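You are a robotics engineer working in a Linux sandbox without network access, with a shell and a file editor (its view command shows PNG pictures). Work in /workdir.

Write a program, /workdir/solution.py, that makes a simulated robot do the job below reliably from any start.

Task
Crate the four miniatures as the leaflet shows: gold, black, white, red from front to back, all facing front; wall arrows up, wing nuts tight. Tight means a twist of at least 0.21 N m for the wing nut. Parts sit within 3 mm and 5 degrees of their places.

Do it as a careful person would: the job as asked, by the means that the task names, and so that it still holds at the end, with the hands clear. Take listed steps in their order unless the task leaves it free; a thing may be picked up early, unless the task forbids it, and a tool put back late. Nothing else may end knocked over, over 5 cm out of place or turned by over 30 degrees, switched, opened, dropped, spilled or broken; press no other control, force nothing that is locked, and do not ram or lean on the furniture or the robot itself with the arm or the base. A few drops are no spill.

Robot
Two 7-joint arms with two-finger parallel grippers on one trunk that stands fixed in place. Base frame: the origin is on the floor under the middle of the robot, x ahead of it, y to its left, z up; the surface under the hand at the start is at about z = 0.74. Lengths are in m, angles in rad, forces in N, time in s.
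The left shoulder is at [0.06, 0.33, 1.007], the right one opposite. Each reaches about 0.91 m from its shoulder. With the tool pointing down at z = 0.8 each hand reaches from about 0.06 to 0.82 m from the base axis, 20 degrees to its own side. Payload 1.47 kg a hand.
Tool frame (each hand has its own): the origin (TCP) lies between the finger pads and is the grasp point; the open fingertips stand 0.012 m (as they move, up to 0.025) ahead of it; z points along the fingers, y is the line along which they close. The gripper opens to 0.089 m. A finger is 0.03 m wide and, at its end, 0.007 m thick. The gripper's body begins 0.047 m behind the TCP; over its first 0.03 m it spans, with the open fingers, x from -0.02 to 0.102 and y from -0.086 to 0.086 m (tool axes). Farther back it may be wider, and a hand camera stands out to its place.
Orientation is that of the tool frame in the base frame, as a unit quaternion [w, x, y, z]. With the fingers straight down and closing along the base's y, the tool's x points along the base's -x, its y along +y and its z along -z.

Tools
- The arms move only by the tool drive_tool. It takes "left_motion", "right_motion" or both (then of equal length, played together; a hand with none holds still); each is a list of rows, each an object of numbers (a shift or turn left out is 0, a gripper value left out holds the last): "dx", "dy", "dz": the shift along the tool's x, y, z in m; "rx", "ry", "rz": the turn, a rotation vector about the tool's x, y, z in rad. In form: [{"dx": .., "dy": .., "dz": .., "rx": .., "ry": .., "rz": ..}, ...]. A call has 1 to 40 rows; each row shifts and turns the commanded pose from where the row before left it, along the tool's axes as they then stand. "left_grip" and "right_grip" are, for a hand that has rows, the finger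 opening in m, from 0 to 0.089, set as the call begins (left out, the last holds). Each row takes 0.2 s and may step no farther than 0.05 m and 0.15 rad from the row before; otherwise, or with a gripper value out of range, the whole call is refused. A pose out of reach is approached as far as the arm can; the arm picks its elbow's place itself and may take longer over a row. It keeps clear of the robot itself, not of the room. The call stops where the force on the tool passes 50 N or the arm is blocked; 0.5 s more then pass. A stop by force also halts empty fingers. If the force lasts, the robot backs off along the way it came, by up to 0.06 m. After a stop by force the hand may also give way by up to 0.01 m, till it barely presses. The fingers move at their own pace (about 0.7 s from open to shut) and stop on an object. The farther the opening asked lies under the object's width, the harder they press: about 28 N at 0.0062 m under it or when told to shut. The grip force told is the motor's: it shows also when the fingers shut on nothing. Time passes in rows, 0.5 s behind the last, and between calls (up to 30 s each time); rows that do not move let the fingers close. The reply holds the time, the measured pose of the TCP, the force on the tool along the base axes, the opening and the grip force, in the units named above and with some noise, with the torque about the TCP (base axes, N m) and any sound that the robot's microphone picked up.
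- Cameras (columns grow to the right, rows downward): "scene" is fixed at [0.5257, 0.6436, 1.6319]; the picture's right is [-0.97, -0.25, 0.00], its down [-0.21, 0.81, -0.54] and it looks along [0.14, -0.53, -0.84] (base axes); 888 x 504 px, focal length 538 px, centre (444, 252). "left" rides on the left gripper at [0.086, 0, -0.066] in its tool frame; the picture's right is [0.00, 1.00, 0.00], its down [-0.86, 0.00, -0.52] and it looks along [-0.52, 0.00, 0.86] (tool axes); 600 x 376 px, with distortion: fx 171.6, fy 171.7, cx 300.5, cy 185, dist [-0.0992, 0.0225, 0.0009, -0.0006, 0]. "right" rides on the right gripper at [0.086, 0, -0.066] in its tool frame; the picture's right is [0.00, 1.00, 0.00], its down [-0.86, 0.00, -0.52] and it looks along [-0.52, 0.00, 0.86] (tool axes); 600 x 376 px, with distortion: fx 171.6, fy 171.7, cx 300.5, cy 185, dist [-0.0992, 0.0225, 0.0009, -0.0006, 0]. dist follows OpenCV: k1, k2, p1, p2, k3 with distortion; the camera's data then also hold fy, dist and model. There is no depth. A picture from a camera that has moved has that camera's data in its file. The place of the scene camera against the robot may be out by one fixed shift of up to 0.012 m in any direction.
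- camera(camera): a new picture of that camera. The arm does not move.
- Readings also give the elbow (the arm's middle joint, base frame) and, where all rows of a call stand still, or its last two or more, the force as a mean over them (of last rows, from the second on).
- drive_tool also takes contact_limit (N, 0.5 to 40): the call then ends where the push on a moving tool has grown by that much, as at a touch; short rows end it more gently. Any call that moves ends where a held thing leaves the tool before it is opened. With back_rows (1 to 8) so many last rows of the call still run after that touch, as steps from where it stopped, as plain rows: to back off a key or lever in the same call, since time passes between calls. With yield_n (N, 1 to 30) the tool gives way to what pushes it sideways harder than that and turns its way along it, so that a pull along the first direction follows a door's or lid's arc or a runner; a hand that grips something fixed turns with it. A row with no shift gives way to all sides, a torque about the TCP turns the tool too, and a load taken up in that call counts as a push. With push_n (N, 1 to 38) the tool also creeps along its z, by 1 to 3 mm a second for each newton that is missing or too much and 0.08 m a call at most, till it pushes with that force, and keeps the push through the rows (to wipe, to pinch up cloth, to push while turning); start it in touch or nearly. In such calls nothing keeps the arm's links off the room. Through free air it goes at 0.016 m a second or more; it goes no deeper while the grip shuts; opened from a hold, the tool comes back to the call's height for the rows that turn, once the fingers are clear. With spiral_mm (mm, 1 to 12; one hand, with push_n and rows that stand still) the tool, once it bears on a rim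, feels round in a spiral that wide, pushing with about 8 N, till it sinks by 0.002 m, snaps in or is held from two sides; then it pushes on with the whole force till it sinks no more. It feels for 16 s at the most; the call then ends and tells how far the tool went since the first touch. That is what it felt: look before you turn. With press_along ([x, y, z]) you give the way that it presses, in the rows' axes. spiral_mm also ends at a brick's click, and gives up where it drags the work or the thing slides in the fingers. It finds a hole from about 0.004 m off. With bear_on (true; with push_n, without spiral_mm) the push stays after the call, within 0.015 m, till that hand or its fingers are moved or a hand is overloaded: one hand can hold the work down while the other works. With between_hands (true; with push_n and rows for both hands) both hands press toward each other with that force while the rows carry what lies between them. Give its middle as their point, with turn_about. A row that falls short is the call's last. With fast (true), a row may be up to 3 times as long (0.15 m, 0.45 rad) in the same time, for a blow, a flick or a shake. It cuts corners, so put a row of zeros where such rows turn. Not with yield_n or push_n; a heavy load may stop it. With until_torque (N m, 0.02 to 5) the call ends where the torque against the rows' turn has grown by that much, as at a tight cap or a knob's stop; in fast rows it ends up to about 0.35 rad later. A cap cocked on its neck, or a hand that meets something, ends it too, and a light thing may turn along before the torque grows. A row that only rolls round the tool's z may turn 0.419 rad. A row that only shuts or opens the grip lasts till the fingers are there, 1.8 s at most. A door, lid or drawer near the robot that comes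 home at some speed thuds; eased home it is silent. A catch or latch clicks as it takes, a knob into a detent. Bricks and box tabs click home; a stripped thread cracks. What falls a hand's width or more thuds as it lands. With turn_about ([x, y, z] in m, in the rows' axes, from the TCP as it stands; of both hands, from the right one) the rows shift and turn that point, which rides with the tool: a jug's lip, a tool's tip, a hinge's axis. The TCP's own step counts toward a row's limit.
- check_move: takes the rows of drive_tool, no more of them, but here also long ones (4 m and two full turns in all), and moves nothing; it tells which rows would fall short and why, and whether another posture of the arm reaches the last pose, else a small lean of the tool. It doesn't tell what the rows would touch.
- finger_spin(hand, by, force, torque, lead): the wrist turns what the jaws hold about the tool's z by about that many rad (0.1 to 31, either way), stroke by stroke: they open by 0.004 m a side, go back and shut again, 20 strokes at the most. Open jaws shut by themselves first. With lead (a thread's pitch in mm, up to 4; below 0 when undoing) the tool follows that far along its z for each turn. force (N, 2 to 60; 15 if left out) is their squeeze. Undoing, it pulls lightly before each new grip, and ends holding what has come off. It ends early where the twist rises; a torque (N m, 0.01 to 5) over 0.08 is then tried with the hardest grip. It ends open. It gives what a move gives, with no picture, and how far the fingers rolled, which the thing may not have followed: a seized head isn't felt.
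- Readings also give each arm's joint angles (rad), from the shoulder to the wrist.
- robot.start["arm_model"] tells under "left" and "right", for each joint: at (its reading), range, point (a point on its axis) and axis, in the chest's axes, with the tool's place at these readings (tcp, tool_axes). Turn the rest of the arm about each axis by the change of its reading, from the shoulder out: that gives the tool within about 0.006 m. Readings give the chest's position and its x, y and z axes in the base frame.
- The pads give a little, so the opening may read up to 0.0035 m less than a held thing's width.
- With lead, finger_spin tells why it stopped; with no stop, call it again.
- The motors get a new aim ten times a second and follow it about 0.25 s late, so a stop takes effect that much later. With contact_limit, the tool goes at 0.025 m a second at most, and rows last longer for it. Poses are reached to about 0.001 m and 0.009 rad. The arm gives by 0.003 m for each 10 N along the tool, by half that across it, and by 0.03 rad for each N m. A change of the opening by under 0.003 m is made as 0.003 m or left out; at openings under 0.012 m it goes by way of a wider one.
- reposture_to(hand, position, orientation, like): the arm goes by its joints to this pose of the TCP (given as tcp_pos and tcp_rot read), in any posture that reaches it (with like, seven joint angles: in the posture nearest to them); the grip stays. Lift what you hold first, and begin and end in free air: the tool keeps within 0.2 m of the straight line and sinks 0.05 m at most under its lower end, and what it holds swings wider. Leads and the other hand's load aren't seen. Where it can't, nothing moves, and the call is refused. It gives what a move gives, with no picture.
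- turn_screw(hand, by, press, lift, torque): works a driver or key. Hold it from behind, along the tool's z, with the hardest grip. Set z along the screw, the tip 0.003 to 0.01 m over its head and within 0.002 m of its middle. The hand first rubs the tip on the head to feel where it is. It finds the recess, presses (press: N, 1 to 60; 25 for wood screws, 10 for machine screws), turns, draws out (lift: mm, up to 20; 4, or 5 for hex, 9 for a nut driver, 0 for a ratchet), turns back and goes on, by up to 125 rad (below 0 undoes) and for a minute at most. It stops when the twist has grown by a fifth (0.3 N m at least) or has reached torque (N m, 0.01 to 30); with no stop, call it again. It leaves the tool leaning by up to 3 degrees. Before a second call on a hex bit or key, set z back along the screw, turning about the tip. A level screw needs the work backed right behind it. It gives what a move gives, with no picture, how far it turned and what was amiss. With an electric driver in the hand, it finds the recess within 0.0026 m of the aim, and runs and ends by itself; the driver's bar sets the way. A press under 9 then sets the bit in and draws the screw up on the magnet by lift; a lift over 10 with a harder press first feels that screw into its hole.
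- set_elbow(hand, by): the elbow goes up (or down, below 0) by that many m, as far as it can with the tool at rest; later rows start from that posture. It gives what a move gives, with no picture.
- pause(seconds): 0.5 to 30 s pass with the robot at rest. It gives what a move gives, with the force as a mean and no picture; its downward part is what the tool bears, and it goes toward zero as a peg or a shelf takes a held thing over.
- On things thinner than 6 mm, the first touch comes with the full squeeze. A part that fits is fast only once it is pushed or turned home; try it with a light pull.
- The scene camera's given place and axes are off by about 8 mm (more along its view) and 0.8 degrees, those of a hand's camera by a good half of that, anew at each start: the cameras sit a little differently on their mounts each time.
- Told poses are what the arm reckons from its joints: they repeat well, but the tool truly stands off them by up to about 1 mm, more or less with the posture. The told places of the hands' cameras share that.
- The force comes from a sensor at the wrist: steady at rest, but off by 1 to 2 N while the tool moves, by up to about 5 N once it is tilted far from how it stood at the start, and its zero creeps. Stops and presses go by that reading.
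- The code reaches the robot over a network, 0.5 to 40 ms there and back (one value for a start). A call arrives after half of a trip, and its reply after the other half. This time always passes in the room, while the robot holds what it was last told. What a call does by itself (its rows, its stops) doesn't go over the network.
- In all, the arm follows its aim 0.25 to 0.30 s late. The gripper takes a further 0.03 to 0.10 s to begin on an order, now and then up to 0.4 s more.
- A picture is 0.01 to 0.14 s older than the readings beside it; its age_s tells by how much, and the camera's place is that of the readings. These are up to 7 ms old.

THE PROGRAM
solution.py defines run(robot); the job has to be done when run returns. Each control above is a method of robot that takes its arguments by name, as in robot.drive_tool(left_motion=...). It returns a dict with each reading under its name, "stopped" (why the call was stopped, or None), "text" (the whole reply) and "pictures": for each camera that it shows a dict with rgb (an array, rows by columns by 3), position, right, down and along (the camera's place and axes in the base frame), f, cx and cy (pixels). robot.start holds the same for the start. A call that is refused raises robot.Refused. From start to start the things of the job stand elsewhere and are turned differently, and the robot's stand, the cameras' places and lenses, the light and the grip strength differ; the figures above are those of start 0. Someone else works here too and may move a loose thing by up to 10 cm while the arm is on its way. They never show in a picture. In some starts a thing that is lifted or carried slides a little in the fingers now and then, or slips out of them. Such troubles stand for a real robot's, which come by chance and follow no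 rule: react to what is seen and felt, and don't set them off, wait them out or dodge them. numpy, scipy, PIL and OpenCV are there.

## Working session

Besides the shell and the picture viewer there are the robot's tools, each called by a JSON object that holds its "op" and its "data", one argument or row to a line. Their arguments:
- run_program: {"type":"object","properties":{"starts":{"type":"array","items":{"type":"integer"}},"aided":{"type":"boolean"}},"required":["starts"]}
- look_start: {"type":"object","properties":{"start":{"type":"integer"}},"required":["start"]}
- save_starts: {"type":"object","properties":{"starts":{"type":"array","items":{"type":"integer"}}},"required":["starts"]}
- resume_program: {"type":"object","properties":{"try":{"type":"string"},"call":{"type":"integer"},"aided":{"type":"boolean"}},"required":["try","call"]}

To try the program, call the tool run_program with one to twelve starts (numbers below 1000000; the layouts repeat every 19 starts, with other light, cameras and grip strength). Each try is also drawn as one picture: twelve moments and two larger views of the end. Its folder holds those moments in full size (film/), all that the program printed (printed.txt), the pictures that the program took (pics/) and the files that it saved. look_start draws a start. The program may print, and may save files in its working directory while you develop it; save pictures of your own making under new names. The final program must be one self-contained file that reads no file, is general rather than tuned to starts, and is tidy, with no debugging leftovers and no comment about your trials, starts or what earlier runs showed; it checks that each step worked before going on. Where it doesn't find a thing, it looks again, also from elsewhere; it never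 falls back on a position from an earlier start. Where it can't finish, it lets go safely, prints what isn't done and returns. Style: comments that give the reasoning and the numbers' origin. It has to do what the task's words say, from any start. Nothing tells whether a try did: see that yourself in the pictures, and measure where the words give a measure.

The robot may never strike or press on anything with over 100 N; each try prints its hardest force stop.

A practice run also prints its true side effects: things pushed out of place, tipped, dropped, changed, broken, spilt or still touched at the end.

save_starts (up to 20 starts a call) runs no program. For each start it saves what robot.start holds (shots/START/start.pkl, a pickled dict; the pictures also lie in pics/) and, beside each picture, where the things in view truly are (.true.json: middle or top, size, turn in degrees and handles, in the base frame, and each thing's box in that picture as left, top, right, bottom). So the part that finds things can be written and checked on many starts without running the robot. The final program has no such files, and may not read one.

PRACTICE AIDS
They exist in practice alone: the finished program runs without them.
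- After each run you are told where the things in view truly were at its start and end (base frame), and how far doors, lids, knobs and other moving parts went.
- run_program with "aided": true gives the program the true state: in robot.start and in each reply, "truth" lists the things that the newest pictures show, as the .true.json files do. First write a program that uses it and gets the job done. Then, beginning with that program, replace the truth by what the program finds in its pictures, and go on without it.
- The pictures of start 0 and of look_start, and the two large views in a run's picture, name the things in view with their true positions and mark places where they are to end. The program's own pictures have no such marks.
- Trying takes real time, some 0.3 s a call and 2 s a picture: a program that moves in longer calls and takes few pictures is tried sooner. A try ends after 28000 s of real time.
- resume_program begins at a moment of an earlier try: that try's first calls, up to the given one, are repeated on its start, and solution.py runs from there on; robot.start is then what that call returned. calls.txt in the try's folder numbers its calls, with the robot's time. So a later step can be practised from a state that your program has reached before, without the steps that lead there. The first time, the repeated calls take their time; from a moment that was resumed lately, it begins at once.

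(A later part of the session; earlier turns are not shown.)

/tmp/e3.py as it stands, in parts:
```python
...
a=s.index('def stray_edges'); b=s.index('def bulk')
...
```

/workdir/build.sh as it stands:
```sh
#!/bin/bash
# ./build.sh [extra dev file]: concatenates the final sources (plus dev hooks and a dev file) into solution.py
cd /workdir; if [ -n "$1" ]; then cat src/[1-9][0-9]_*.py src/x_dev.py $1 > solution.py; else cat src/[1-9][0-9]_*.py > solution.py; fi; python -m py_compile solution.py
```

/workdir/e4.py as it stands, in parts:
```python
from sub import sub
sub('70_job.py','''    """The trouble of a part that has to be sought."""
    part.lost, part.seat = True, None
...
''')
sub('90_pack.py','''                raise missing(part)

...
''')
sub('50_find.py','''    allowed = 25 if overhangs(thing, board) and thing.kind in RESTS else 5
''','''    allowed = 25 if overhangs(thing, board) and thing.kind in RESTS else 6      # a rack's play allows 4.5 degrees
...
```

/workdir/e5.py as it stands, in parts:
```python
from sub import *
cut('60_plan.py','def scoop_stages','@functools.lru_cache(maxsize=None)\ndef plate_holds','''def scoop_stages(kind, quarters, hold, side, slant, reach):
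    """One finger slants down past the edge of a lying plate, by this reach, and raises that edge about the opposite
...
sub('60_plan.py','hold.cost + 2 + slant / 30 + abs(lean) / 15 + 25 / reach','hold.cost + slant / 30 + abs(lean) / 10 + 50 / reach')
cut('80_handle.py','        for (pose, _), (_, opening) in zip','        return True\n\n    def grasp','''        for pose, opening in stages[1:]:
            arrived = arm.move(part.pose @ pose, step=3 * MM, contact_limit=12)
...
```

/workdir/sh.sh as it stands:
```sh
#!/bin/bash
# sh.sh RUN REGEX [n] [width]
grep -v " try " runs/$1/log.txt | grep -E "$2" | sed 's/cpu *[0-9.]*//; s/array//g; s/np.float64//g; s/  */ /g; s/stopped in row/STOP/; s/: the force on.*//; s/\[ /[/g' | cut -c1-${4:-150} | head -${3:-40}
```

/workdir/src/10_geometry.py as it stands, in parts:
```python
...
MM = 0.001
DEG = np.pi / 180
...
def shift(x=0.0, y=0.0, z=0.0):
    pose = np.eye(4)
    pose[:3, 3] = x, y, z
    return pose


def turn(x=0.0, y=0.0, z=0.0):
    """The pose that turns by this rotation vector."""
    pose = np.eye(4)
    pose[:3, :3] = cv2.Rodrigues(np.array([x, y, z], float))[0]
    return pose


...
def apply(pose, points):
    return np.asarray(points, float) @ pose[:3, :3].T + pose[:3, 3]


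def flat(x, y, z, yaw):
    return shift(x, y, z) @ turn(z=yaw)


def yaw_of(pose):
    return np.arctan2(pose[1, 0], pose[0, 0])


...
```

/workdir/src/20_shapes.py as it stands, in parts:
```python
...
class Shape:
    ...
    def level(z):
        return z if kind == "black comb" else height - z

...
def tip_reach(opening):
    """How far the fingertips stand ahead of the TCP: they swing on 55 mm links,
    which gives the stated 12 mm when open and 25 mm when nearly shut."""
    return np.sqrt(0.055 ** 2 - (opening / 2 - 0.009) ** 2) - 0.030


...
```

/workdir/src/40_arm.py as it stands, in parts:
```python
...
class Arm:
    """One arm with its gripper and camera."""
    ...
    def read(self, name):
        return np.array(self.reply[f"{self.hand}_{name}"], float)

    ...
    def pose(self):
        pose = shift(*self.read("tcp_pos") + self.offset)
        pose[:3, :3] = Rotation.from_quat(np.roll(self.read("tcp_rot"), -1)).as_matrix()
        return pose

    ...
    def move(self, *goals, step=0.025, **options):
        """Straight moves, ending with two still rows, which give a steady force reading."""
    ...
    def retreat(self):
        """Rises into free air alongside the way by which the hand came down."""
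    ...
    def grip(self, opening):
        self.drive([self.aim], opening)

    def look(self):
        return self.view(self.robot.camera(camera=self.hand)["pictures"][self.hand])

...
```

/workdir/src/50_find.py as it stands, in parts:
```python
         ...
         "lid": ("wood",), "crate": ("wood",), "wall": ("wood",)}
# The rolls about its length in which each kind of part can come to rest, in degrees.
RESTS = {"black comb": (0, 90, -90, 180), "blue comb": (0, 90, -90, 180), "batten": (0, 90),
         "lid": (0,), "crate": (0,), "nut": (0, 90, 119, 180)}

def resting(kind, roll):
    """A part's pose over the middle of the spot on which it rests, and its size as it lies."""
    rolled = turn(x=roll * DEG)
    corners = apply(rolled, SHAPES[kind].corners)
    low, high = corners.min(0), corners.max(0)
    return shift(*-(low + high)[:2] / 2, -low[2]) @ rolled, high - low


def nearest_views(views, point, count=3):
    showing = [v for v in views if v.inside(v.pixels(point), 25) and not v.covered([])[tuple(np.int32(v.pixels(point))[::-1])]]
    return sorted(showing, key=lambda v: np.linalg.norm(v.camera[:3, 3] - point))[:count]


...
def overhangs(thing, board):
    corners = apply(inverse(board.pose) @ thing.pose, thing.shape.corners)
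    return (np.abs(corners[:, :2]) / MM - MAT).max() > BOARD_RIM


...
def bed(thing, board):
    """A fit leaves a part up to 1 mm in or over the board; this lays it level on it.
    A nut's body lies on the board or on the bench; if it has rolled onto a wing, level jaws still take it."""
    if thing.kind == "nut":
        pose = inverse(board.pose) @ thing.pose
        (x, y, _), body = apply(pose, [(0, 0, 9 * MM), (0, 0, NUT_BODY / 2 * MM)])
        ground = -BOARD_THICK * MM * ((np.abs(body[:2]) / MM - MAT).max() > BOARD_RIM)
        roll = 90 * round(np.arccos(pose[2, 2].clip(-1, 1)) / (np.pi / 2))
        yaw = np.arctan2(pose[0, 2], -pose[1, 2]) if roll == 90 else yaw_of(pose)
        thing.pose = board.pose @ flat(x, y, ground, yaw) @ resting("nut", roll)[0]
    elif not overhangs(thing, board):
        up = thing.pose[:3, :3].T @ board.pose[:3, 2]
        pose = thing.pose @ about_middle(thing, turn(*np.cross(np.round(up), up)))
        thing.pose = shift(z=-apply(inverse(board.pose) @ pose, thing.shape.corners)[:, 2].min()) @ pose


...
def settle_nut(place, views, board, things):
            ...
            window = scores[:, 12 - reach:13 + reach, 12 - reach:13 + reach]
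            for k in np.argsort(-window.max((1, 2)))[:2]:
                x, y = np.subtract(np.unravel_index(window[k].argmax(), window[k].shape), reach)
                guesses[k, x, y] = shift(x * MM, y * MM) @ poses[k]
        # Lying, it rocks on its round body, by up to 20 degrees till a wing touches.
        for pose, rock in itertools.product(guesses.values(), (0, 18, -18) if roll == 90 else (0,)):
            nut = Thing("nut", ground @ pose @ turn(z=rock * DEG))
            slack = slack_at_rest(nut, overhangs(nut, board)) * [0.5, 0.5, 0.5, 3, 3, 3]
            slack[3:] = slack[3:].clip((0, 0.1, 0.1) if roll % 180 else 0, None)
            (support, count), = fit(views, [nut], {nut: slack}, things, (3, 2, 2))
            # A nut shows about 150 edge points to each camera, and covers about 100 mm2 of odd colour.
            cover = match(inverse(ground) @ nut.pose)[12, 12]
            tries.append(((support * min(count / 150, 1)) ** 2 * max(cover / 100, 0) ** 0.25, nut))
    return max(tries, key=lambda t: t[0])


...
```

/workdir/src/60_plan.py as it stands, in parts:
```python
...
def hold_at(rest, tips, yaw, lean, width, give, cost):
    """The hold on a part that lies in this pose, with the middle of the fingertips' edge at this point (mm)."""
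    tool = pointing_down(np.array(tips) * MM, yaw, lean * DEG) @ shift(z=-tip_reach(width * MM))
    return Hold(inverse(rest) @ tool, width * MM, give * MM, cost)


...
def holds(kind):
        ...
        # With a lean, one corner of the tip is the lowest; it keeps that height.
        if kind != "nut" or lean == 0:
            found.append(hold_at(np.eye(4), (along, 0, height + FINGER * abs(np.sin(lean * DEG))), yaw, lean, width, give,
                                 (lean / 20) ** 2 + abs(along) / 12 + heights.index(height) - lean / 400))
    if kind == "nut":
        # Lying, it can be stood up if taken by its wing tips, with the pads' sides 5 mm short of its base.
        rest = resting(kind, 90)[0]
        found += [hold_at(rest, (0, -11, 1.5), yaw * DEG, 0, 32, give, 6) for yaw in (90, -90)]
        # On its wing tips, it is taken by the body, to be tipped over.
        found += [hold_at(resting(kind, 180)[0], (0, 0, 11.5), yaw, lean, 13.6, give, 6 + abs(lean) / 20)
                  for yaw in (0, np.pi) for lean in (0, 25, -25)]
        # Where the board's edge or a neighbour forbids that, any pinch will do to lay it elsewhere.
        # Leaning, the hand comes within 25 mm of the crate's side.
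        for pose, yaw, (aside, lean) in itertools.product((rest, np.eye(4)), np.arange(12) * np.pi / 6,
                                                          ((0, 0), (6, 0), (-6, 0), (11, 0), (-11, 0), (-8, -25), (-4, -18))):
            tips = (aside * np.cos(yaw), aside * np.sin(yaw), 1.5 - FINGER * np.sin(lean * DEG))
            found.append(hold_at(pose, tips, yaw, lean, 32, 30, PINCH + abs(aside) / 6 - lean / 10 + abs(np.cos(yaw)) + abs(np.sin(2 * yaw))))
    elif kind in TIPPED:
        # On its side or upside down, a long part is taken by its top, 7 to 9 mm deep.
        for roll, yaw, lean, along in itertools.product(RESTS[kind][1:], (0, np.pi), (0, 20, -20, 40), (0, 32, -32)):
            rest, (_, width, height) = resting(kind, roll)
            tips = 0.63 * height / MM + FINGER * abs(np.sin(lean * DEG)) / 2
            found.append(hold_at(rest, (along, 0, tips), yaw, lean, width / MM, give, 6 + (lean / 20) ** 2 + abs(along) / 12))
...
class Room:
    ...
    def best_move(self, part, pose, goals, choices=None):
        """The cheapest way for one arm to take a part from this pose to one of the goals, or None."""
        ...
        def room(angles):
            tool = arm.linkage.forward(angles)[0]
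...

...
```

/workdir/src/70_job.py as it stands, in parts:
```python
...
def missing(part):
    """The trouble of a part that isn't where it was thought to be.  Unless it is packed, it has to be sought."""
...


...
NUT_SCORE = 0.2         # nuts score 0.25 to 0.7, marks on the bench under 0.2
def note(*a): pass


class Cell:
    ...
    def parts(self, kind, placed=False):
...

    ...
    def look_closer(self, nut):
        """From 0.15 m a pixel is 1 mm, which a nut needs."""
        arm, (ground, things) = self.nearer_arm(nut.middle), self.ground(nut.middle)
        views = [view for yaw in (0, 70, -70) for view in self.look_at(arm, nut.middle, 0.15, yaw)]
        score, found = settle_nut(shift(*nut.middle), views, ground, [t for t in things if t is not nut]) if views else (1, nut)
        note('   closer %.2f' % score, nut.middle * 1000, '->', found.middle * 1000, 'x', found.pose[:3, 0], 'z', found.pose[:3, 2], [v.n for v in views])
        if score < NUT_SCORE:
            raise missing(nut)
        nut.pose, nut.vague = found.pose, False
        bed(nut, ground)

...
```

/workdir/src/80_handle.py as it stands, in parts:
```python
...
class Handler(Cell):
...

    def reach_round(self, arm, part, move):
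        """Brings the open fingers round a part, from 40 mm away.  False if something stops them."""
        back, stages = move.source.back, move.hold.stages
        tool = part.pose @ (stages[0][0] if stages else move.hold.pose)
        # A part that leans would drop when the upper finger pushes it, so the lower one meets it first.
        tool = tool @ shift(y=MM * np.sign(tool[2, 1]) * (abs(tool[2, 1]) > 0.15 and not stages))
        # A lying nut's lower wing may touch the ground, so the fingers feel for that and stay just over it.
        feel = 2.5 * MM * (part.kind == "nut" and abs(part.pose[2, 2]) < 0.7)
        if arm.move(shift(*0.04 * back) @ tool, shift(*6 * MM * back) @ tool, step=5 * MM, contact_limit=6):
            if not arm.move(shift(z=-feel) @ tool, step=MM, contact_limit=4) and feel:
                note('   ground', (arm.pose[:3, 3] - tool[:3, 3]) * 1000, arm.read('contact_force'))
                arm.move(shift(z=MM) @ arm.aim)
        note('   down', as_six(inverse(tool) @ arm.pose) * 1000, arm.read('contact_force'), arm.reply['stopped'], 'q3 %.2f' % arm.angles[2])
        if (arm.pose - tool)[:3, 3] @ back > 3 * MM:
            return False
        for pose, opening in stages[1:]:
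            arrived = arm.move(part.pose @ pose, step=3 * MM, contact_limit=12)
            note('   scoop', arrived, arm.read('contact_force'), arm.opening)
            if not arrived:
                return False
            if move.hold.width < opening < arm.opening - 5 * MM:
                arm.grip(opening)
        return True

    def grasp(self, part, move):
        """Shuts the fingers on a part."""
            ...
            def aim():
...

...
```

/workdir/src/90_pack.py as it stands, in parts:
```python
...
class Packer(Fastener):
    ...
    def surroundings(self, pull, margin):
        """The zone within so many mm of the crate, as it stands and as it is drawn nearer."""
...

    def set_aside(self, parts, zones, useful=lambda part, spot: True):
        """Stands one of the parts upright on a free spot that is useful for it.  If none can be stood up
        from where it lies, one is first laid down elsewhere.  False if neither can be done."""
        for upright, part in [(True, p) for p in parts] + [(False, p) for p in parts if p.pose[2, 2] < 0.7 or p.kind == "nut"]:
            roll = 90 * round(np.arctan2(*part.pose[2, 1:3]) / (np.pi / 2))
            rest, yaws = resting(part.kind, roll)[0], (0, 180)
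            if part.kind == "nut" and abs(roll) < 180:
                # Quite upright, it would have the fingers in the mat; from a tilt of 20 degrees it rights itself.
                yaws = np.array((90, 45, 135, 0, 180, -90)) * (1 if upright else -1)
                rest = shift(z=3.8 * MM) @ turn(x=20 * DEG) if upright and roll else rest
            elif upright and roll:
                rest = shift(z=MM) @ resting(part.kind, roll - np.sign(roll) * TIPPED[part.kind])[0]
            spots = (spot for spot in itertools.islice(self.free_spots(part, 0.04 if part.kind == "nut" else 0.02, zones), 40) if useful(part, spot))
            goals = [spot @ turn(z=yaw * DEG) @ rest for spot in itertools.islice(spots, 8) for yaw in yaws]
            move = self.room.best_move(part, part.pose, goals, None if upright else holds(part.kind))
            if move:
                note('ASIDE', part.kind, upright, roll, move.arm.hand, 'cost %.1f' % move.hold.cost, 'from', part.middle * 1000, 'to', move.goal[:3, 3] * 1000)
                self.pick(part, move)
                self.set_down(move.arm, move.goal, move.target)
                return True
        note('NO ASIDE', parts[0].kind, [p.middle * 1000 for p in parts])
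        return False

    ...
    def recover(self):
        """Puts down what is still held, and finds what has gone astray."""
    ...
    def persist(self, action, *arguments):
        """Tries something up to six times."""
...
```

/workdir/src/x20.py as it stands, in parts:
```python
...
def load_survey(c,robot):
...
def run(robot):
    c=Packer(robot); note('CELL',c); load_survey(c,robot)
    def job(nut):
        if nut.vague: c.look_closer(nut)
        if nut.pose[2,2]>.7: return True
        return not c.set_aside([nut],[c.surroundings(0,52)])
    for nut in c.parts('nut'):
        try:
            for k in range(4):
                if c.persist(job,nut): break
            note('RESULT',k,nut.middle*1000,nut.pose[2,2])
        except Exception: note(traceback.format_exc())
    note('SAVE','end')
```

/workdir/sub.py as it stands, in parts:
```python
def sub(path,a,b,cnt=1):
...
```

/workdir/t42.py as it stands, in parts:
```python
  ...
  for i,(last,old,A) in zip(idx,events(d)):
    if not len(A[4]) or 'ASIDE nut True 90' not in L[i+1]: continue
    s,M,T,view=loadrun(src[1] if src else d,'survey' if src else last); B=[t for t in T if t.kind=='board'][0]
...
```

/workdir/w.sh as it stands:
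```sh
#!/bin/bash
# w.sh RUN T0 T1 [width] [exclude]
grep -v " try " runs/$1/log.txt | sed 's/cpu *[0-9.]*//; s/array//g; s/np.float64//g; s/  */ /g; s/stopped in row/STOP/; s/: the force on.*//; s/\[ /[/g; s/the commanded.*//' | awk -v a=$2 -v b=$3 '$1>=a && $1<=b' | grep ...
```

```bash
cd /workdir && python - <<'EOF'
from sub import *
sub('50_find.py','''# The rolls about its length in which each kind of part can come to rest, in degrees.
''','''# The rolls about its length in which each kind of part can come to rest, in degrees.
# At 119 a nut leans forward on both wing tips and on the upper rim of its body.
''')
sub('50_find.py','''def nearest_views(''','''def nut_roll(pose):
    """The rest that is nearest to a nut's pose."""
    return min(RESTS["nut"], key=lambda roll: abs(roll * DEG - np.arccos(pose[2, 2].clip(-1, 1))))


def nearest_views(''')
sub('50_find.py','''        roll = 90 * round(np.arccos(pose[2, 2].clip(-1, 1)) / (np.pi / 2))
        yaw = np.arctan2(pose[0, 2], -pose[1, 2]) if roll == 90 else yaw_of(pose)
        thing.pose = board.pose @ flat(x, y, ground, yaw) @ resting("nut", roll)[0]
''','''        roll = nut_roll(pose)
        rest = turn(z=np.arctan2(pose[0, 2], -pose[1, 2]) if roll % 180 else yaw_of(pose)) @ resting("nut", roll)[0]
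        thing.pose = board.pose @ shift(*(x, y) - apply(rest, (0, 0, 9 * MM))[:2], ground) @ rest
''')
sub('50_find.py','''    A nut's body lies on the board or on the bench; if it has rolled onto a wing, level jaws still take it."""''','''    A nut's body lies on the board or on the bench; its wings are taken as level, as they will be pressed so."""''')
sub('50_find.py','''            slack[3:] = slack[3:].clip((0, 0.1, 0.1) if roll % 180 else 0, None)
''','''            if roll % 180:      # its pitch is held, as only that tells the two lying rests apart
                slack[3:] = 0.01 + 0.1 * overhangs(nut, board), 0.15, 0.1
''')
sub('60_plan.py','''        # On its wing tips, it is taken''','''        # Leaning forward, it is taken likewise, but can only be laid flat; the pads' sides then stay off the mat.
        found += [hold_at(resting(kind, 119)[0], (0, -15.5, 1.5), yaw * DEG, 0, 32, give, 7) for yaw in (90, -90)]
        # On its wing tips, it is taken''')
sub('60_plan.py','''itertools.product((rest, np.eye(4)), np.arange(12) * np.pi / 6,
''','''itertools.product([resting(kind, roll)[0] for roll in (0, 90, 119)], np.arange(12) * np.pi / 6,
''')
sub('90_pack.py','''            roll = 90 * round(np.arctan2(*part.pose[2, 1:3]) / (np.pi / 2))
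''','''            roll = nut_roll(part.pose) if part.kind == "nut" else 90 * round(np.arctan2(*part.pose[2, 1:3]) / (np.pi / 2))
''')
sub('90_pack.py','''                rest = shift(z=3.8 * MM) @ turn(x=20 * DEG) if upright and roll else rest
''','''                if upright and roll:
                    rest = shift(z=3.8 * MM) @ turn(x=20 * DEG) if roll == 90 else resting("nut", 90)[0]
''')
sub('70_job.py','''        if score < NUT_SCORE:
            raise missing(nut)''','''        if score < NUT_SCORE / 2:       # in doubt, the fingers will tell
            raise missing(nut)''')
sub('80_handle.py','''    def reach_round(self''','''    def level(self, arm, tool, opening):
        """Half of the lying nuts have rocked onto one wing, which the fingertips barely catch, so that one in four
        would spin out of the grip.  Set astride its body, 8.5 mm over the ground, they press the wings level."""
        astride = tool @ shift(z=tip_reach(0.032) - tip_reach(0.022) - 7 * MM)
        arm.grip(0.022)
        if arm.move(shift(z=8 * MM) @ astride, step=5 * MM, contact_limit=6):
            arm.move(astride, step=2 * MM, contact_limit=4)
        note('   levelled', (arm.pose - astride)[:3, 3] * 1000, arm.read('contact_force'), arm.reply['stopped'])
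        arm.move(shift(z=2 * MM) @ arm.aim)
        arm.grip(opening)

    def reach_round(self''')
sub('80_handle.py','''        if arm.move(shift(*0.04 * back) @ tool, shift(*6 * MM * back) @ tool, step=5 * MM, contact_limit=6):
''','''        above = [shift(*0.04 * back) @ tool, shift(*6 * MM * back) @ tool]
        if feel and nut_roll(part.pose) == 90 and min(abs(move.hold.pose[0, 1]), -tool[2, 2]) > 0.99:
            self.level(arm, tool, move.source.opening)
            del above[0]
        if arm.move(*above, step=5 * MM, contact_limit=6):
''')
sub('80_handle.py','''        # A lying nut's lower wing may touch the ground, so the fingers feel for that and stay just over it.''','''        # A lying nut's wings may touch the ground, so the fingers feel for that and stay just over it.''')
EOF
python t42.py runs/031_start76 runs/031_start79 | cut -c1-30 | paste - - - - ; sed -n '/^def tip_reach/,/^$/p' src/20_shapes.py; cat src/40_arm.py | sed -n '95,249p'
```

```text
031/76 r z-0.4 rock  1 dn2.59 	031/76 l z-0.5 rock  0 dn-0.35	031/76 r z-0.0 rock 18 dn1.43 	031/76 r z-0.5 rock  1 dn1.48 
031/76 r z-0.0 rock 18 dn2.1 3	031/76 r z-0.5 rock  0 dn2.25 	031/76 r z-0.5 rock  2 dn2.36 	031/79 r z0.0 rock  0 dn1.98 3
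031/79 l z-0.0 rock 16 dn1.59 	031/79 l z-0.5 rock  0 dn1.58 	031/79 l z-0.5 rock  0 dn1.77 	
def tip_reach(opening):
    """How far the fingertips stand ahead of the TCP: they swing on 55 mm links,
    which gives the stated 12 mm when open and 25 mm when nearly shut."""
    return np.sqrt(0.055 ** 2 - (opening / 2 - 0.009) ** 2) - 0.030

                return angles if inside.all() and angles[3] > self.STRAIGHTEST and angles[5] > 0.15 else None
            rates = np.c_[np.cross(axes, tool[:3, 3] - points), axes][self.MOVING].T
            step = rates.T @ np.linalg.solve(rates @ rates.T + 1e-5 * np.eye(6), error)
            angles[self.MOVING] += step * min(1, 0.4 / np.abs(step).max())
        return None


class Arm:
    """One arm with its gripper and camera."""

    def __init__(self, robot, hand):
        self.robot, self.hand, self.reply = robot, hand, robot.start
        self.linkage = Linkage(robot.start, hand)
        self.mount = Thing("mount", TOLD_MOUNT)
        # The place told with a picture is the finer one; the plain readings lie up to 1 mm off it.
        self.offset = np.zeros(3)
        self.aim = self.pose
        self.held = self.other = None
        self.exit = []      # while the hand is down among the parts, the poses that lead back up
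        # Parked, the hand stands high on its own side, out of the other's way.
        self.side = np.sign(self.linkage.shoulder[1])
        self.park = self.linkage.solve(pointing_down((0.38, 0.36 * self.side, 1.07), max(self.side, 0) * 40 * DEG))
        self.parked, self.parked_hull = False, self.hull(self.park)

    def hull(self, angles):
        """Balls (middle, radius) round the links, the gripper and what it holds."""
        hand = np.array([(0, 0, -0.03, 0.07), (0, 0, -0.11, 0.07), (0.08, 0, -0.08, 0.04)])
        if self.held:
            hand = np.vstack([hand, np.r_[self.held.middle, np.linalg.norm(np.diff(self.held.shape.bounds, axis=0)) / 2]])
        hand[:, :3] = apply(self.linkage.forward(angles)[0], hand[:, :3])
        return np.vstack([self.linkage.bulges(angles), hand])

    def read(self, name):
        return np.array(self.reply[f"{self.hand}_{name}"], float)

    @property
    def pose(self):
        pose = shift(*self.read("tcp_pos") + self.offset)
        pose[:3, :3] = Rotation.from_quat(np.roll(self.read("tcp_rot"), -1)).as_matrix()
        return pose

    @property
    def angles(self):
        return self.read("joint angles")

    @property
    def opening(self):
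        return float(self.read("grip_width"))

    def arrive(self, reply, goal):
        """Takes in a move's reply.  True if nothing stopped it."""
        self.reply = self.other.reply = reply
        distance, angle = gap(goal, self.pose)
        arrived = not reply["stopped"] and distance < 6 * MM and angle < 3 * DEG
        # Rows count from the last commanded pose, but after a stop from where the tool is.
        self.aim = goal if arrived else self.pose
        for arm in (self, self.other):
            if arm.held and arm.opening < EMPTY:
                part = arm.let_go()
                part.lost = True
                raise Trouble(f"the {part.kind} has left the fingers")
        if self.held and "left the tool" in (reply["stopped"] or ""):
            # Shutting the fingers fully tells whether it is gone or has only tumbled between them.
            self.grip(0)
            raise Trouble(f"the {self.held.kind} has twisted in the fingers")
        return arrived

    def let_go(self):
        """Notes that the held part is on its own, and returns it."""
        part, self.held = self.held, None
        part.pose, part.shape, part.hand = self.pose @ part.pose, SHAPES[part.kind], None
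        return part

    def drive(self, poses, opening=None, **options):
        """Leads the tool through the poses, one a row.  True if nothing stopped it."""
        for first in range(0, len(poses), 40):
            piece = poses[first:first + 40]
            rows = [dict(zip(ROW_KEYS, as_six(inverse(a) @ b).tolist()))
                    for a, b in zip([self.aim] + piece, piece)]
            if opening is not None:
                options[f"{self.hand}_grip"] = float(np.clip(opening, 0, OPEN))
            if not self.arrive(self.robot.drive_tool(**{f"{self.hand}_motion": rows}, **options), piece[-1]):
                return False
        return True

    def move(self, *goals, step=0.025, **options):
        """Straight moves, ending with two still rows, which give a steady force reading."""
        poses = [self.aim]
        for goal in goals:
            start = poses[-1]
            distance, angle = gap(start, goal)
            count = int(max(distance / step, angle / 0.1)) + 1
            poses += [between(start, goal, (k + 1) / count) for k in range(count)]
        return self.drive(poses[1:] + [poses[-1]] * 2, **options)

    def retreat(self):
        """Rises into free air alongside the way by which the hand came down."""
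        passed = [pose for pose in self.exit if pose[2, 3] < self.aim[2, 3] + 5 * MM] or self.exit[:1]
        goals = [shift(*pose[:2, 3] - passed[-1][:2, 3], pose[2, 3] - self.aim[2, 3]) @ self.aim
                 for pose in self.exit[len(passed):]]
        self.exit = []
        if goals:
            self.move(*goals, step=0.015)

    def roll(self, angle, step=0.4, **options):
        """Turns the tool about its own z, clockwise as seen from the wrist."""
        count = int(abs(angle) / step) + 1
        poses = [self.aim @ turn(z=angle * (k + 1) / count) for k in range(count)]
        return self.drive(poses + [poses[-1]] * 2, **options)

    def centre(self, goal):
        """Brings the tool to a pose as exactly as it goes: the joints settle in steps of about 1 mm,
        but are read finely.  Returns the shift of the aim that this took."""
        extra = np.zeros(3)
        for _ in range(5):
            if not self.move(shift(*extra) @ goal):
                break
            off = goal[:3, 3] - self.pose[:3, 3]
            if np.linalg.norm(off[:2]) < 0.3 * MM:
                break
            extra = (extra + 0.7 * off).clip(-1.5 * MM, 1.5 * MM)
        return shift(*extra)

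    def swing(self, angles):
        """Goes to a posture by its joints, as rows would let the elbow wander toward the room's wall.
        It goes in pieces: on a long swing the robot picks a path of its own."""
        start, self.parked = self.angles, False
        count = int(np.abs((angles - start) * (1, 1, 1, 1, 1.4, 1.4, 0.6)).max() / 1.2) + 1
        for piece in np.linspace(start, angles, count + 1)[1:]:
            goal = self.linkage.forward(piece)[0]
            quaternion = np.roll(Rotation.from_matrix(goal[:3, :3]).as_quat(), 1)
            try:
                reply = self.robot.reposture_to(hand=self.hand, position=(goal[:3, 3] - self.offset).tolist(),
                                                orientation=quaternion.tolist(), like=piece.tolist())
            except self.robot.Refused as refusal:
                note('REFUSED', self.angles, piece, refusal)
                return False
            if not self.arrive(reply, goal):
                return False
        return True

    def grip(self, opening):
        self.drive([self.aim], opening)

    def look(self):
        return self.view(self.robot.camera(camera=self.hand)["pictures"][self.hand])

    def view(self, picture):
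        camera = shift(*picture["position"])
        axes = np.array([picture[k] for k in ("right", "down", "along")]).T
        camera[:3, :3] = Rotation.from_matrix(axes).as_matrix()
        tool = camera @ inverse(TOLD_MOUNT)
        change = tool[:3, 3] - self.pose[:3, 3]
        self.offset, self.aim = self.offset + change, shift(*change) @ self.aim
        return View(picture, self.hand, self.mount, tool, self.opening)
```

```bash
cd /workdir && python - <<'EOF'
s=open('src/x20.py').read()
s=s.replace("""    note('SAVE','end')""","""    for j,nut in enumerate(c.parts('nut')[:2]):
        try:
            c.recover()
            if nut.vague: c.look_closer(nut)
            m=c.room.best_move(nut,nut.pose,[nut.pose])
            if not m: continue
            c.grasp(nut,m); a=m.arm
            a.move(shift(z=.025)@a.aim); a.move(a.aim@turn(x=.9,y=.2*j)); a.grip(.03); a.move(shift(z=.03)@a.aim); a.move(a.aim@turn(x=-.9,y=-.2*j)); a.exit=m.source.poses; a.retreat()
            nut.lost=True; note('DROPPED')
            for k in range(6):
                if c.persist(job,nut): break
            note('RESULT',k,nut.middle*1000,nut.pose[2,2])
        except Exception: note(traceback.format_exc())
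    note('SAVE','end')""")
open('src/x21.py','w').write(s)
EOF
./build.sh src/x21.py
```

```text
(no output)
```

{"op": "run_program", "data": {
  "starts": [76,79,85,91],
  "aided": true
}}

```text
start 76: the program ran to its end; ended at 793 s after 447 calls; force stops 0; side effects: none; picture: runs/032_start76/film.png
truly, at the start (base frame, m): gold framed miniature middle [0.617, 0.22, 0.794], turned -90.0 degrees; crate wall middle [0.697, 0.385, 0.805], turned -90.0 degrees; black framed miniature middle [0.457, 0.22, 0.794], turned -90.0 degrees; crate wall middle [0.617, 0.385, 0.805], turned -90.0 degrees; white framed miniature middle [0.697, 0.22, 0.794], turned -90.0 degrees; crate wall middle [0.537, 0.385, 0.805], turned -90.0 degrees; red framed miniature middle [0.537, 0.22, 0.794], turned -90.0 degrees; crate wall middle [0.457, 0.385, 0.805], turned -90.0 degrees; black foam comb middle [0.492, -0.1, 0.762], turned -90.0 degrees; blue foam comb middle [0.657, -0.1, 0.761], turned -90.0 degrees; lid batten middle [0.499, 0.035, 0.755], turned 0.0 degrees; black foam comb middle [0.428, -0.275, 0.762], turned -7.0 degrees; blue foam comb middle [0.657, -0.158, 0.761], turned -90.0 degrees; lid batten middle [0.408, 0.026, 0.754], turned 14.0 degrees; crate lid middle [0.656, -0.368, 0.763], turned 90.0 degrees; wing nut middle [0.599, -0.244, 0.756], turned 169.0 degrees
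truly, at the end (base frame, m): gold framed miniature middle [0.617, 0.22, 0.794], turned -90.0 degrees; crate wall middle [0.697, 0.385, 0.805], turned -90.0 degrees; black framed miniature middle [0.457, 0.22, 0.794], turned -90.0 degrees; crate wall middle [0.617, 0.385, 0.805], turned -90.0 degrees; white framed miniature middle [0.697, 0.22, 0.794], turned -90.0 degrees; crate wall middle [0.537, 0.385, 0.805], turned -90.0 degrees; red framed miniature middle [0.537, 0.22, 0.794], turned -90.0 degrees; crate wall middle [0.457, 0.385, 0.805], turned -90.0 degrees; black foam comb middle [0.492, -0.1, 0.762], turned -90.0 degrees; blue foam comb middle [0.657, -0.1, 0.761], turned -90.0 degrees; lid batten middle [0.499, 0.035, 0.755], turned 0.0 degrees; black foam comb middle [0.428, -0.275, 0.762], turned -7.0 degrees; blue foam comb middle [0.657, -0.158, 0.761], turned -90.0 degrees; lid batten middle [0.408, 0.026, 0.754], turned 14.0 degrees; crate lid middle [0.656, -0.368, 0.763], turned 90.0 degrees; wing nut middle [0.488, -0.187, 0.758], turned -42.0 degrees

start 79: the program ran to its end; ended at 669 s after 366 calls; force stops 2, the hardest at 50 N; side effects: none; picture: runs/032_start79/film.png
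truly, at the start (base frame, m): gold framed miniature middle [0.467, 0.17, 0.794], turned -90.0 degrees; crate wall middle [0.547, 0.335, 0.805], turned -90.0 degrees; black framed miniature middle [0.307, 0.17, 0.794], turned -90.0 degrees; crate wall middle [0.467, 0.335, 0.805], turned -90.0 degrees; white framed miniature middle [0.547, 0.17, 0.794], turned -90.0 degrees; crate wall middle [0.387, 0.335, 0.805], turned -90.0 degrees; red framed miniature middle [0.387, 0.17, 0.794], turned -90.0 degrees; crate wall middle [0.307, 0.335, 0.805], turned -90.0 degrees; black foam comb middle [0.342, -0.15, 0.762], turned -90.0 degrees; blue foam comb middle [0.507, -0.15, 0.761], turned -90.0 degrees; lid batten middle [0.349, -0.015, 0.755], turned 0.0 degrees; black foam comb middle [0.265, -0.362, 0.762], turned -166.0 degrees; blue foam comb middle [0.507, -0.208, 0.761], turned -90.0 degrees; lid batten middle [0.297, -0.015, 0.755], turned 0.0 degrees; crate lid middle [0.487, -0.345, 0.763], turned -90.0 degrees; wing nut middle [0.431, -0.471, 0.747], turned -83.0 degrees
truly, at the end (base frame, m): gold framed miniature middle [0.467, 0.17, 0.794], turned -90.0 degrees; crate wall middle [0.547, 0.335, 0.805], turned -90.0 degrees; black framed miniature middle [0.307, 0.17, 0.794], turned -90.0 degrees; crate wall middle [0.467, 0.335, 0.805], turned -90.0 degrees; white framed miniature middle [0.547, 0.17, 0.794], turned -90.0 degrees; crate wall middle [0.387, 0.335, 0.805], turned -90.0 degrees; red framed miniature middle [0.387, 0.17, 0.794], turned -90.0 degrees; crate wall middle [0.307, 0.335, 0.805], turned -90.0 degrees; black foam comb middle [0.342, -0.149, 0.762], turned -90.0 degrees; blue foam comb middle [0.507, -0.15, 0.761], turned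 -90.0 degrees; lid batten middle [0.349, -0.015, 0.755], turned 0.0 degrees; black foam comb middle [0.265, -0.362, 0.762], turned -166.0 degrees; blue foam comb middle [0.507, -0.208, 0.761], turned -90.0 degrees; lid batten middle [0.297, -0.015, 0.755], turned 0.0 degrees; crate lid middle [0.487, -0.345, 0.763], turned -90.0 degrees; wing nut middle [0.36, -0.17, 0.76], turned -180.0 degrees

start 85: the program ran to its end; ended at 374 s after 223 calls; force stops 0; side effects: none; picture: runs/032_start85/film.png
truly, at the start (base frame, m): gold framed miniature middle [0.667, 0.27, 0.794], turned -90.0 degrees; crate wall middle [0.747, 0.435, 0.805], turned -90.0 degrees; black framed miniature middle [0.507, 0.27, 0.794], turned -90.0 degrees; crate wall middle [0.667, 0.435, 0.805], turned -90.0 degrees; white framed miniature middle [0.747, 0.27, 0.794], turned -90.0 degrees; crate wall middle [0.587, 0.435, 0.805], turned -90.0 degrees; red framed miniature middle [0.587, 0.27, 0.794], turned -90.0 degrees; crate wall middle [0.507, 0.435, 0.805], turned -90.0 degrees; black foam comb middle [0.542, -0.05, 0.762], turned -90.0 degrees; blue foam comb middle [0.707, -0.05, 0.761], turned -90.0 degrees; lid batten middle [0.54, 0.101, 0.755], turned 166.0 degrees; black foam comb middle [0.542, -0.108, 0.762], turned -90.0 degrees; blue foam comb middle [0.501, -0.321, 0.761], turned 17.0 degrees; lid batten middle [0.475, 0.075, 0.755], turned -1.0 degrees; crate lid middle [0.782, -0.266, 0.763], turned -149.0 degrees; wing nut middle [0.575, -0.176, 0.756], turned 94.0 degrees
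truly, at the end (base frame, m): gold framed miniature middle [0.667, 0.27, 0.794], turned -90.0 degrees; crate wall middle [0.747, 0.435, 0.805], turned -90.0 degrees; black framed miniature middle [0.507, 0.27, 0.794], turned -90.0 degrees; crate wall middle [0.667, 0.435, 0.805], turned -90.0 degrees; white framed miniature middle [0.747, 0.27, 0.794], turned -90.0 degrees; crate wall middle [0.587, 0.435, 0.805], turned -90.0 degrees; red framed miniature middle [0.587, 0.27, 0.794], turned -90.0 degrees; crate wall middle [0.507, 0.435, 0.805], turned -90.0 degrees; black foam comb middle [0.542, -0.05, 0.762], turned -90.0 degrees; blue foam comb middle [0.707, -0.05, 0.761], turned -90.0 degrees; lid batten middle [0.54, 0.101, 0.755], turned 166.0 degrees; black foam comb middle [0.542, -0.108, 0.762], turned -90.0 degrees; blue foam comb middle [0.501, -0.321, 0.761], turned 17.0 degrees; lid batten middle [0.475, 0.075, 0.755], turned -1.0 degrees; crate lid middle [0.782, -0.266, 0.763], turned -149.0 degrees; wing nut middle [0.552, -0.155, 0.758], turned -4.0 degrees

start 91: the program ran to its end; ended at 520 s after 306 calls; force stops 0; side effects: none; picture: runs/032_start91/film.png
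truly, at the start (base frame, m): gold framed miniature middle [0.567, 0.27, 0.794], turned -90.0 degrees; crate wall middle [0.647, 0.435, 0.805], turned -90.0 degrees; black framed miniature middle [0.407, 0.27, 0.794], turned -90.0 degrees; crate wall middle [0.567, 0.435, 0.805], turned -90.0 degrees; white framed miniature middle [0.647, 0.27, 0.794], turned -90.0 degrees; crate wall middle [0.487, 0.435, 0.805], turned -90.0 degrees; red framed miniature middle [0.487, 0.27, 0.794], turned -90.0 degrees; crate wall middle [0.407, 0.435, 0.805], turned -90.0 degrees; black foam comb middle [0.442, -0.05, 0.762], turned -90.0 degrees; blue foam comb middle [0.656, -0.059, 0.761], turned -93.0 degrees; lid batten middle [0.471, 0.097, 0.755], turned 179.0 degrees; black foam comb middle [0.331, -0.143, 0.753], turned 8.0 degrees; blue foam comb middle [0.607, -0.108, 0.761], turned -90.0 degrees; lid batten middle [0.397, 0.085, 0.755], turned 0.0 degrees; crate lid middle [0.637, -0.244, 0.763], turned 16.0 degrees; wing nut middle [0.441, -0.199, 0.756], turned -151.0 degrees
truly, at the end (base frame, m): gold framed miniature middle [0.567, 0.27, 0.794], turned -90.0 degrees; crate wall middle [0.647, 0.435, 0.805], turned -90.0 degrees; black framed miniature middle [0.407, 0.27, 0.794], turned -90.0 degrees; crate wall middle [0.567, 0.435, 0.805], turned -90.0 degrees; white framed miniature middle [0.647, 0.27, 0.794], turned -90.0 degrees; crate wall middle [0.487, 0.435, 0.805], turned -90.0 degrees; red framed miniature middle [0.487, 0.27, 0.794], turned -90.0 degrees; crate wall middle [0.407, 0.435, 0.805], turned -90.0 degrees; black foam comb middle [0.442, -0.05, 0.762], turned -90.0 degrees; blue foam comb middle [0.656, -0.059, 0.761], turned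 -93.0 degrees; lid batten middle [0.471, 0.097, 0.755], turned 179.0 degrees; black foam comb middle [0.331, -0.143, 0.753], turned 2.0 degrees; blue foam comb middle [0.607, -0.108, 0.761], turned -90.0 degrees; lid batten middle [0.397, 0.085, 0.755], turned 0.0 degrees; crate lid middle [0.637, -0.244, 0.763], turned 16.0 degrees; wing nut middle [0.385, -0.207, 0.758], turned 112.0 degrees
```

```bash
cd /workdir; for s in 76 79 85 91; do echo == $s; ./sh.sh 032_start$s "ASIDE|shut|levelled|TROUBLE|RESULT|DROPPED|Trace|closer" 200 200 | sed -E 's/closer ([0-9.]+).* z \[.* (\S+) ?\] \[.*/c\1 z\2/; s/from.*//; s/ASIDE nut //; s/cost //; s/levelled \[\S+ \S+ (\S+) ?\] \[\S+ \S+ (\S+) ?\] None/lev \1 f\2/; s/(shut \S+).*/\1/; s/RESULT ([0-9]).*\] /RES\1 /; s/the nut //; s/None.*//' | awk '{t=$1; $1=""; printf "%s%s", (/RES|DROP/? $0" @"t"\n" : $0" |"), ""}' | cut -c1-900; done; grep -n -i "50\b\|force" runs/032_start79/calls.txt | head
```

```text
== 76
 c0.38 z-0.37 | True 119 right 7.0 | shut 32.0 | c0.33 z-0.48 | True 119 right 7.0 | shut 32.0 | c0.37 z-0.46 | True 119 right 7.0 | shut 3.2 | TROUBLE is not where it should be | c0.33 z1. | RES2 1.0 @175.0
 c0.39 z-0.05 | False 90 right 7.0 | shut 12.8 | TROUBLE is not where it should be | c0.40 z-0.48 | True 119 right 7.0 | shut 32.0 | c0.33 z0.05 | True 90 right 6.0 | levelled [0.51 -0.07 9.47] [-0.2 0.2 0.9] STOP 11 (right hand) | shut 12.8 | TROUBLE is not where it should be | c0.34 z1. | RES1 0.9999999999999994 @333.5
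 c0.00 z1. | TROUBLE is not where it should be | c0.40 z1. | RES0 1.0 @376.1
 c0.40 z-0. | False 90 right 6.0 | lev 0.14 f0.1 | shut 31.3 | c0.37 z-0. | True 90 right 6.0 | lev 0.62 f0.3 | shut 12.8 | TROUBLE is not where it should be | c0.32 z0. | True 90 right 6.0 | lev 0.3 f0. | shut 13.3 | TROUBLE is not where it should be | c0.40 z-0.48 | True 119 right 7.0 | shut 32.0 | c0.31 z0. | True 90 right 6.0 | lev 0.81 f-0.2 | shut 31.6 | c0.38 z1. | RES3 1.0 @669.9
 shut 2.7 | DROPPED @705.0
 c0.30 z1. | RES0 1.0 @731.0
 shut 2.7 | DROPPED @766.5
 c0.28 z1. | RES0 1.0 @793.2
== 79
 c0.32 z-0.05 | True 90 right 6.0 | lev 0.69 f-0.3 | shut 12.9 | TROUBLE is not where it should be | c0.37 z-0.49 | True 119 right 7.0 | shut 32.0 | c0.34 z-0.01 | True 90 right 6.0 | lev -0.32 f0.2 | shut 12.9 | TROUBLE is not where it should be | c0.00 z1. | TROUBLE is not where it should be | c0.29 z1. | RES1 0.9999999999999999 @211.1
 c0.33 z-0. | False 90 right 21.0 | shut 18.0 | c0.34 z-0. | True 90 right 6.0 | lev 0.16 f0.6 | shut 12.9 | TROUBLE is not where it should be | c0.34 z-0.48 | True 119 right 7.0 | shut 32.0 | c0.30 z0. | True 90 right 6.0 | lev -0.21 f0.1 | shut 12.9 | TROUBLE is not where it should be | c0.37 z0.02 | True 90 right 6.0 | lev -0.29 f0.5 | shut 2.7 | TROUBLE is not where it should be | c0.37 z1. | RES2 1.0 @523.4
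 c0.39 z0.02 | NO [([361.12, -389.27, 755.31])] | RES0 6.123233995736766e-17 @535.9
 c0.33 z1. | RES0 1.0 @548.5
 shut 2.7 | DROPPED @583.8
 c0.39 z1. | RES0 0.9999999999999998 @604.4
 shut 2.7 | DROPPED @636.9
 c0.18 z1. | RES0 0.9999999999999999 @668.6
== 85
 c0.52 z-0.14 | True 90 right 6.0 | lev 0.77 f0.2 | shut 12.5 | TROUBLE is not where it should be | c0.55 z1. | RES0 1.0 @67.6
 c0.44 z-0.01 | True 90 right 6.0 | lev 0.62 f0. | shut 3.0 | TROUBLE is not where it should be | c0.49 z1. | RES0 1.0 @132.5
 c0.43 z0.02 | NO [([600.8 , -364.65, 746.43])] | RES0 6.123233995736766e-17 @143.7
 c0.37 z-0.01 | True 90 right 6.0 | lev 0.17 f-0.1 | shut 12.9 | TROUBLE is not where it should be | c0.52 z-0.49 | True 119 right 7.0 | shut 31.9 | c0.38 z-0.01 | True 90 right 6.0 | lev 0.2 f-0.2 | shut 31.2 | TROUBLE has twisted in the fingers | c0.40 z1. | RES1 1.0 @325.2
 shut 2.7 | DROPPED @350.3
 c0.49 z1. | RES0 1.0 @374.3
== 91
 c0.34 z0.01 | True 90 right 6.0 | lev 0.54 f0.1 | shut 32.0 | c0.52 z1. | RES1 1.0 @90.9
 c0.40 z0.01 | True 90 right 6.0 | lev 0.36 f0.4 | shut 31.6 | c0.46 z1. | RES1 0.9999999999999998 @182.1
 c0.41 z-0. | True 90 right 6.0 | lev 0.28 f0.1 | shut 30.8 | c0.48 z1. | RES1 1.0 @269.7
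 c0.43 z0.04 | True 90 right 6.0 | lev 0.27 f1.2 | shut 31.2 | TROUBLE has left the fingers stopped (right hand): the held thing left the tool; the commanded pose is now the measured one [0.0888, 0.0] | c0.36 z-0.02 | True 90 right 6.0 | lev 0.17 f1.3 | shut 31.2 | c0.38 z1. | RES1 0.9999999999999998 @411.9
 shut 2.8 | DROPPED @439.1
 c0.31 z1. | RES0 1.0 @463.1
 shut 2.8 | DROPPED @491.1
 c0.37 z1. | RES0 1.0 @520.4
31:31 50.8 s reposture_to
32:32 50.9 s camera
50:50 81.0 s drive_tool
83:83 150.5 s drive_tool
144:144 250.8 s drive_tool
150:150 264.3 s drive_tool
244:244 450.0 s reposture_to
245:245 450.0 s camera
250:250 462.0 s reposture_to
302:302 550.6 s drive_tool
```

```bash
cd /workdir && ./w.sh 032_start85 0 200 170 "crate|stray|SOUGHT|nut 0|SAVE" | head -30; sed -n '/^def finger/,/^def nut/p' src/20_shapes.py | head -5; sed -n '/^def gripper_shape/,/^$/p' src/20_shapes.py; grep -n "force stop\|hardest" -r runs/032_start79/printed.txt | head -3
```

```text
 0.0 FROM /workdir/runs/028_start85/survey.pkl
 16.4 closer 0.52 [636.72 -371.1 747.23] -> [636.43 -372.46 746.02] x [0.01 1. -0.01] z [0.99 -0.01 -0.14] [0, 1, 2]
 16.4 ASIDE nut True 90 right cost 6.0 from [636.43 -372.46 746.43] to [647.21 -164.38 752.43]
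 24.2 confirm 0.56 178 [1.3 0.14 0.62 0.04 -14.32 -0. ] views 3
 30.0 levelled [-0.07 -0.13 0.77] [0. -0.3 0.2] None
 36.0 down [-0.37 0.34 0.92 3.98 -2.04 -2.09] [-0.2 0.2 2.4] None q3 0.00
 37.0 shut 12.5 [-0.4 0.6 1.7] 26.0
 40.5 TROUBLE the nut is not where it should be None [0.0889, 0.0365]
 67.6 closer 0.55 [622.32 -361.66 749.06] -> [622.22 -361.75 749.36] x [-0.51 0.86 0.05] z [0.03 -0.04 1. ] [9, 10, 11]
 67.6 RESULT 0 [622.22 -361.75 748.63] 1.0
 79.8 closer 0.44 [575.54 -175.44 755.94] -> [574.81 -174.01 755.67] x [-0.05 0.96 -0.28] z [1. 0.05 -0.01] [12, 13, 14]
 79.8 ASIDE nut True 90 right cost 6.0 from [574.81 -174.01 755.43] to [567.21 -174.37 752.43]
 86.3 confirm 0.56 178 [0.65 -0.07 1.49 0.72 -19.76 0.03] views 15
 92.2 levelled [-0.24 -0.3 0.62] [0.3 0.4 0. ] None
 98.2 down [-0.46 0.68 2.07 1.97 2.03 -2.98] [0.2 0.4 -0.1] None q3 0.01
 99.2 shut 3.0 [1. -1.2 4.3] 22.8
 103.1 TROUBLE the nut is not where it should be None [0.0889, 0.046]
 132.5 closer 0.49 [545.77 -174.14 757.73] -> [546.22 -174.52 758. ] x [1. 0.01 0. ] z [-0. -0.02 1. ] [21, 22, 23]
 132.5 RESULT 0 [546.22 -174.52 757.63] 1.0
 143.7 closer 0.43 [600.58 -364.28 746.38] -> [600.8 -364.65 746.51] x [-0.19 -0.98 -0.02] z [-0.98 0.19 0.02] [24, 25, 26]
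 143.7 NO ASIDE nut [([600.8 , -364.65, 746.43])]
 143.7 RESULT 0 [600.8 -364.65 746.43] 6.123233995736766e-17
 156.4 closer 0.37 [562.55 -250.3 755.47] -> [564.33 -252.34 755.28] x [0.49 -0.81 -0.32] z [-0.86 -0.51 -0.01] [27, 28, 29]
 156.4 ASIDE nut True 90 right cost 6.0 from [564.33 -252.34 755.43] to [627.21 -164.38 752.43]
 162.3 confirm 0.48 176 [-0.34 0.08 1.06 0.04 -62.5 -0.02] views 30
 168.2 levelled [0.67 -0.44 0.17] [0.2 0.7 -0.1] None
 174.2 down [-0.18 -0.47 1.92 -0.94 3.89 -1.64] [0.1 0.4 0. ] None q3 -0.03
 176.1 shut 12.9 [0.1 0.9 1.1] 26.0
 179.4 TROUBLE the nut is not where it should be None [0.0889, 0.0456]
def gripper_shape(opening, camera=True):
    """The gripper in the tool's frame; only the pads' edges are sharp enough to fit."""
    opening = round(max(opening, 0.0) * 4000) / 4000
    return gripper_at(opening / 2 / MM, tip_reach(opening) / MM, camera)
```

```bash
cd /workdir && python - <<'EOF'
s=open('src/x20.py').read().split('def run(robot)')[0]+'''
_grip=Arm.grip
def grip(self,o):
    low=self.pose[2,3]<.80 and self.hand=='right' and self.held is None
    if low: v=self.look(); note('PIC before',v.n,self.opening,o,self.pose[:3,3]*1000)
    _grip(self,o)
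    if low and o==0: v=self.look(); note('PIC after',v.n,self.opening,self.pose[:3,3]*1000)
Arm.grip=grip
def run(robot):
    c=Packer(robot); note('CELL',c); load_survey(c,robot)
    for nut in c.parts('nut')[:2]:
        try:
            c.look_closer(nut); c.set_aside([nut],[c.surroundings(0,52)])
        except Exception: note(traceback.format_exc()); nut.lost=False
'''
open('src/x22.py','w').write(s)
EOF
./build.sh src/x22.py
```

```text
(no output)
```

{"op": "run_program", "data": {
  "starts": [85],
  "aided": true
}}

```text
start 85: the program ran to its end; ended at 96 s after 64 calls; force stops 0; side effects: none; picture: runs/033_start85/film.png
truly, at the start (base frame, m): gold framed miniature middle [0.667, 0.27, 0.794], turned -90.0 degrees; crate wall middle [0.747, 0.435, 0.805], turned -90.0 degrees; black framed miniature middle [0.507, 0.27, 0.794], turned -90.0 degrees; crate wall middle [0.667, 0.435, 0.805], turned -90.0 degrees; white framed miniature middle [0.747, 0.27, 0.794], turned -90.0 degrees; crate wall middle [0.587, 0.435, 0.805], turned -90.0 degrees; red framed miniature middle [0.587, 0.27, 0.794], turned -90.0 degrees; crate wall middle [0.507, 0.435, 0.805], turned -90.0 degrees; black foam comb middle [0.542, -0.05, 0.762], turned -90.0 degrees; blue foam comb middle [0.707, -0.05, 0.761], turned -90.0 degrees; lid batten middle [0.54, 0.101, 0.755], turned 166.0 degrees; black foam comb middle [0.542, -0.108, 0.762], turned -90.0 degrees; blue foam comb middle [0.501, -0.321, 0.761], turned 17.0 degrees; lid batten middle [0.475, 0.075, 0.755], turned -1.0 degrees; crate lid middle [0.782, -0.266, 0.763], turned -149.0 degrees; wing nut middle [0.575, -0.176, 0.756], turned 94.0 degrees
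truly, at the end (base frame, m): gold framed miniature middle [0.667, 0.27, 0.794], turned -90.0 degrees; crate wall middle [0.747, 0.435, 0.805], turned -90.0 degrees; black framed miniature middle [0.507, 0.27, 0.794], turned -90.0 degrees; crate wall middle [0.667, 0.435, 0.805], turned -90.0 degrees; white framed miniature middle [0.747, 0.27, 0.794], turned -90.0 degrees; crate wall middle [0.587, 0.435, 0.805], turned -90.0 degrees; red framed miniature middle [0.587, 0.27, 0.794], turned -90.0 degrees; crate wall middle [0.507, 0.435, 0.805], turned -90.0 degrees; black foam comb middle [0.542, -0.05, 0.762], turned -90.0 degrees; blue foam comb middle [0.707, -0.05, 0.761], turned -90.0 degrees; lid batten middle [0.54, 0.101, 0.755], turned 166.0 degrees; black foam comb middle [0.542, -0.108, 0.762], turned -90.0 degrees; blue foam comb middle [0.501, -0.321, 0.761], turned 17.0 degrees; lid batten middle [0.475, 0.075, 0.755], turned -1.0 degrees; crate lid middle [0.782, -0.266, 0.763], turned -149.0 degrees; wing nut middle [0.567, -0.175, 0.758], turned 162.0 degrees
```

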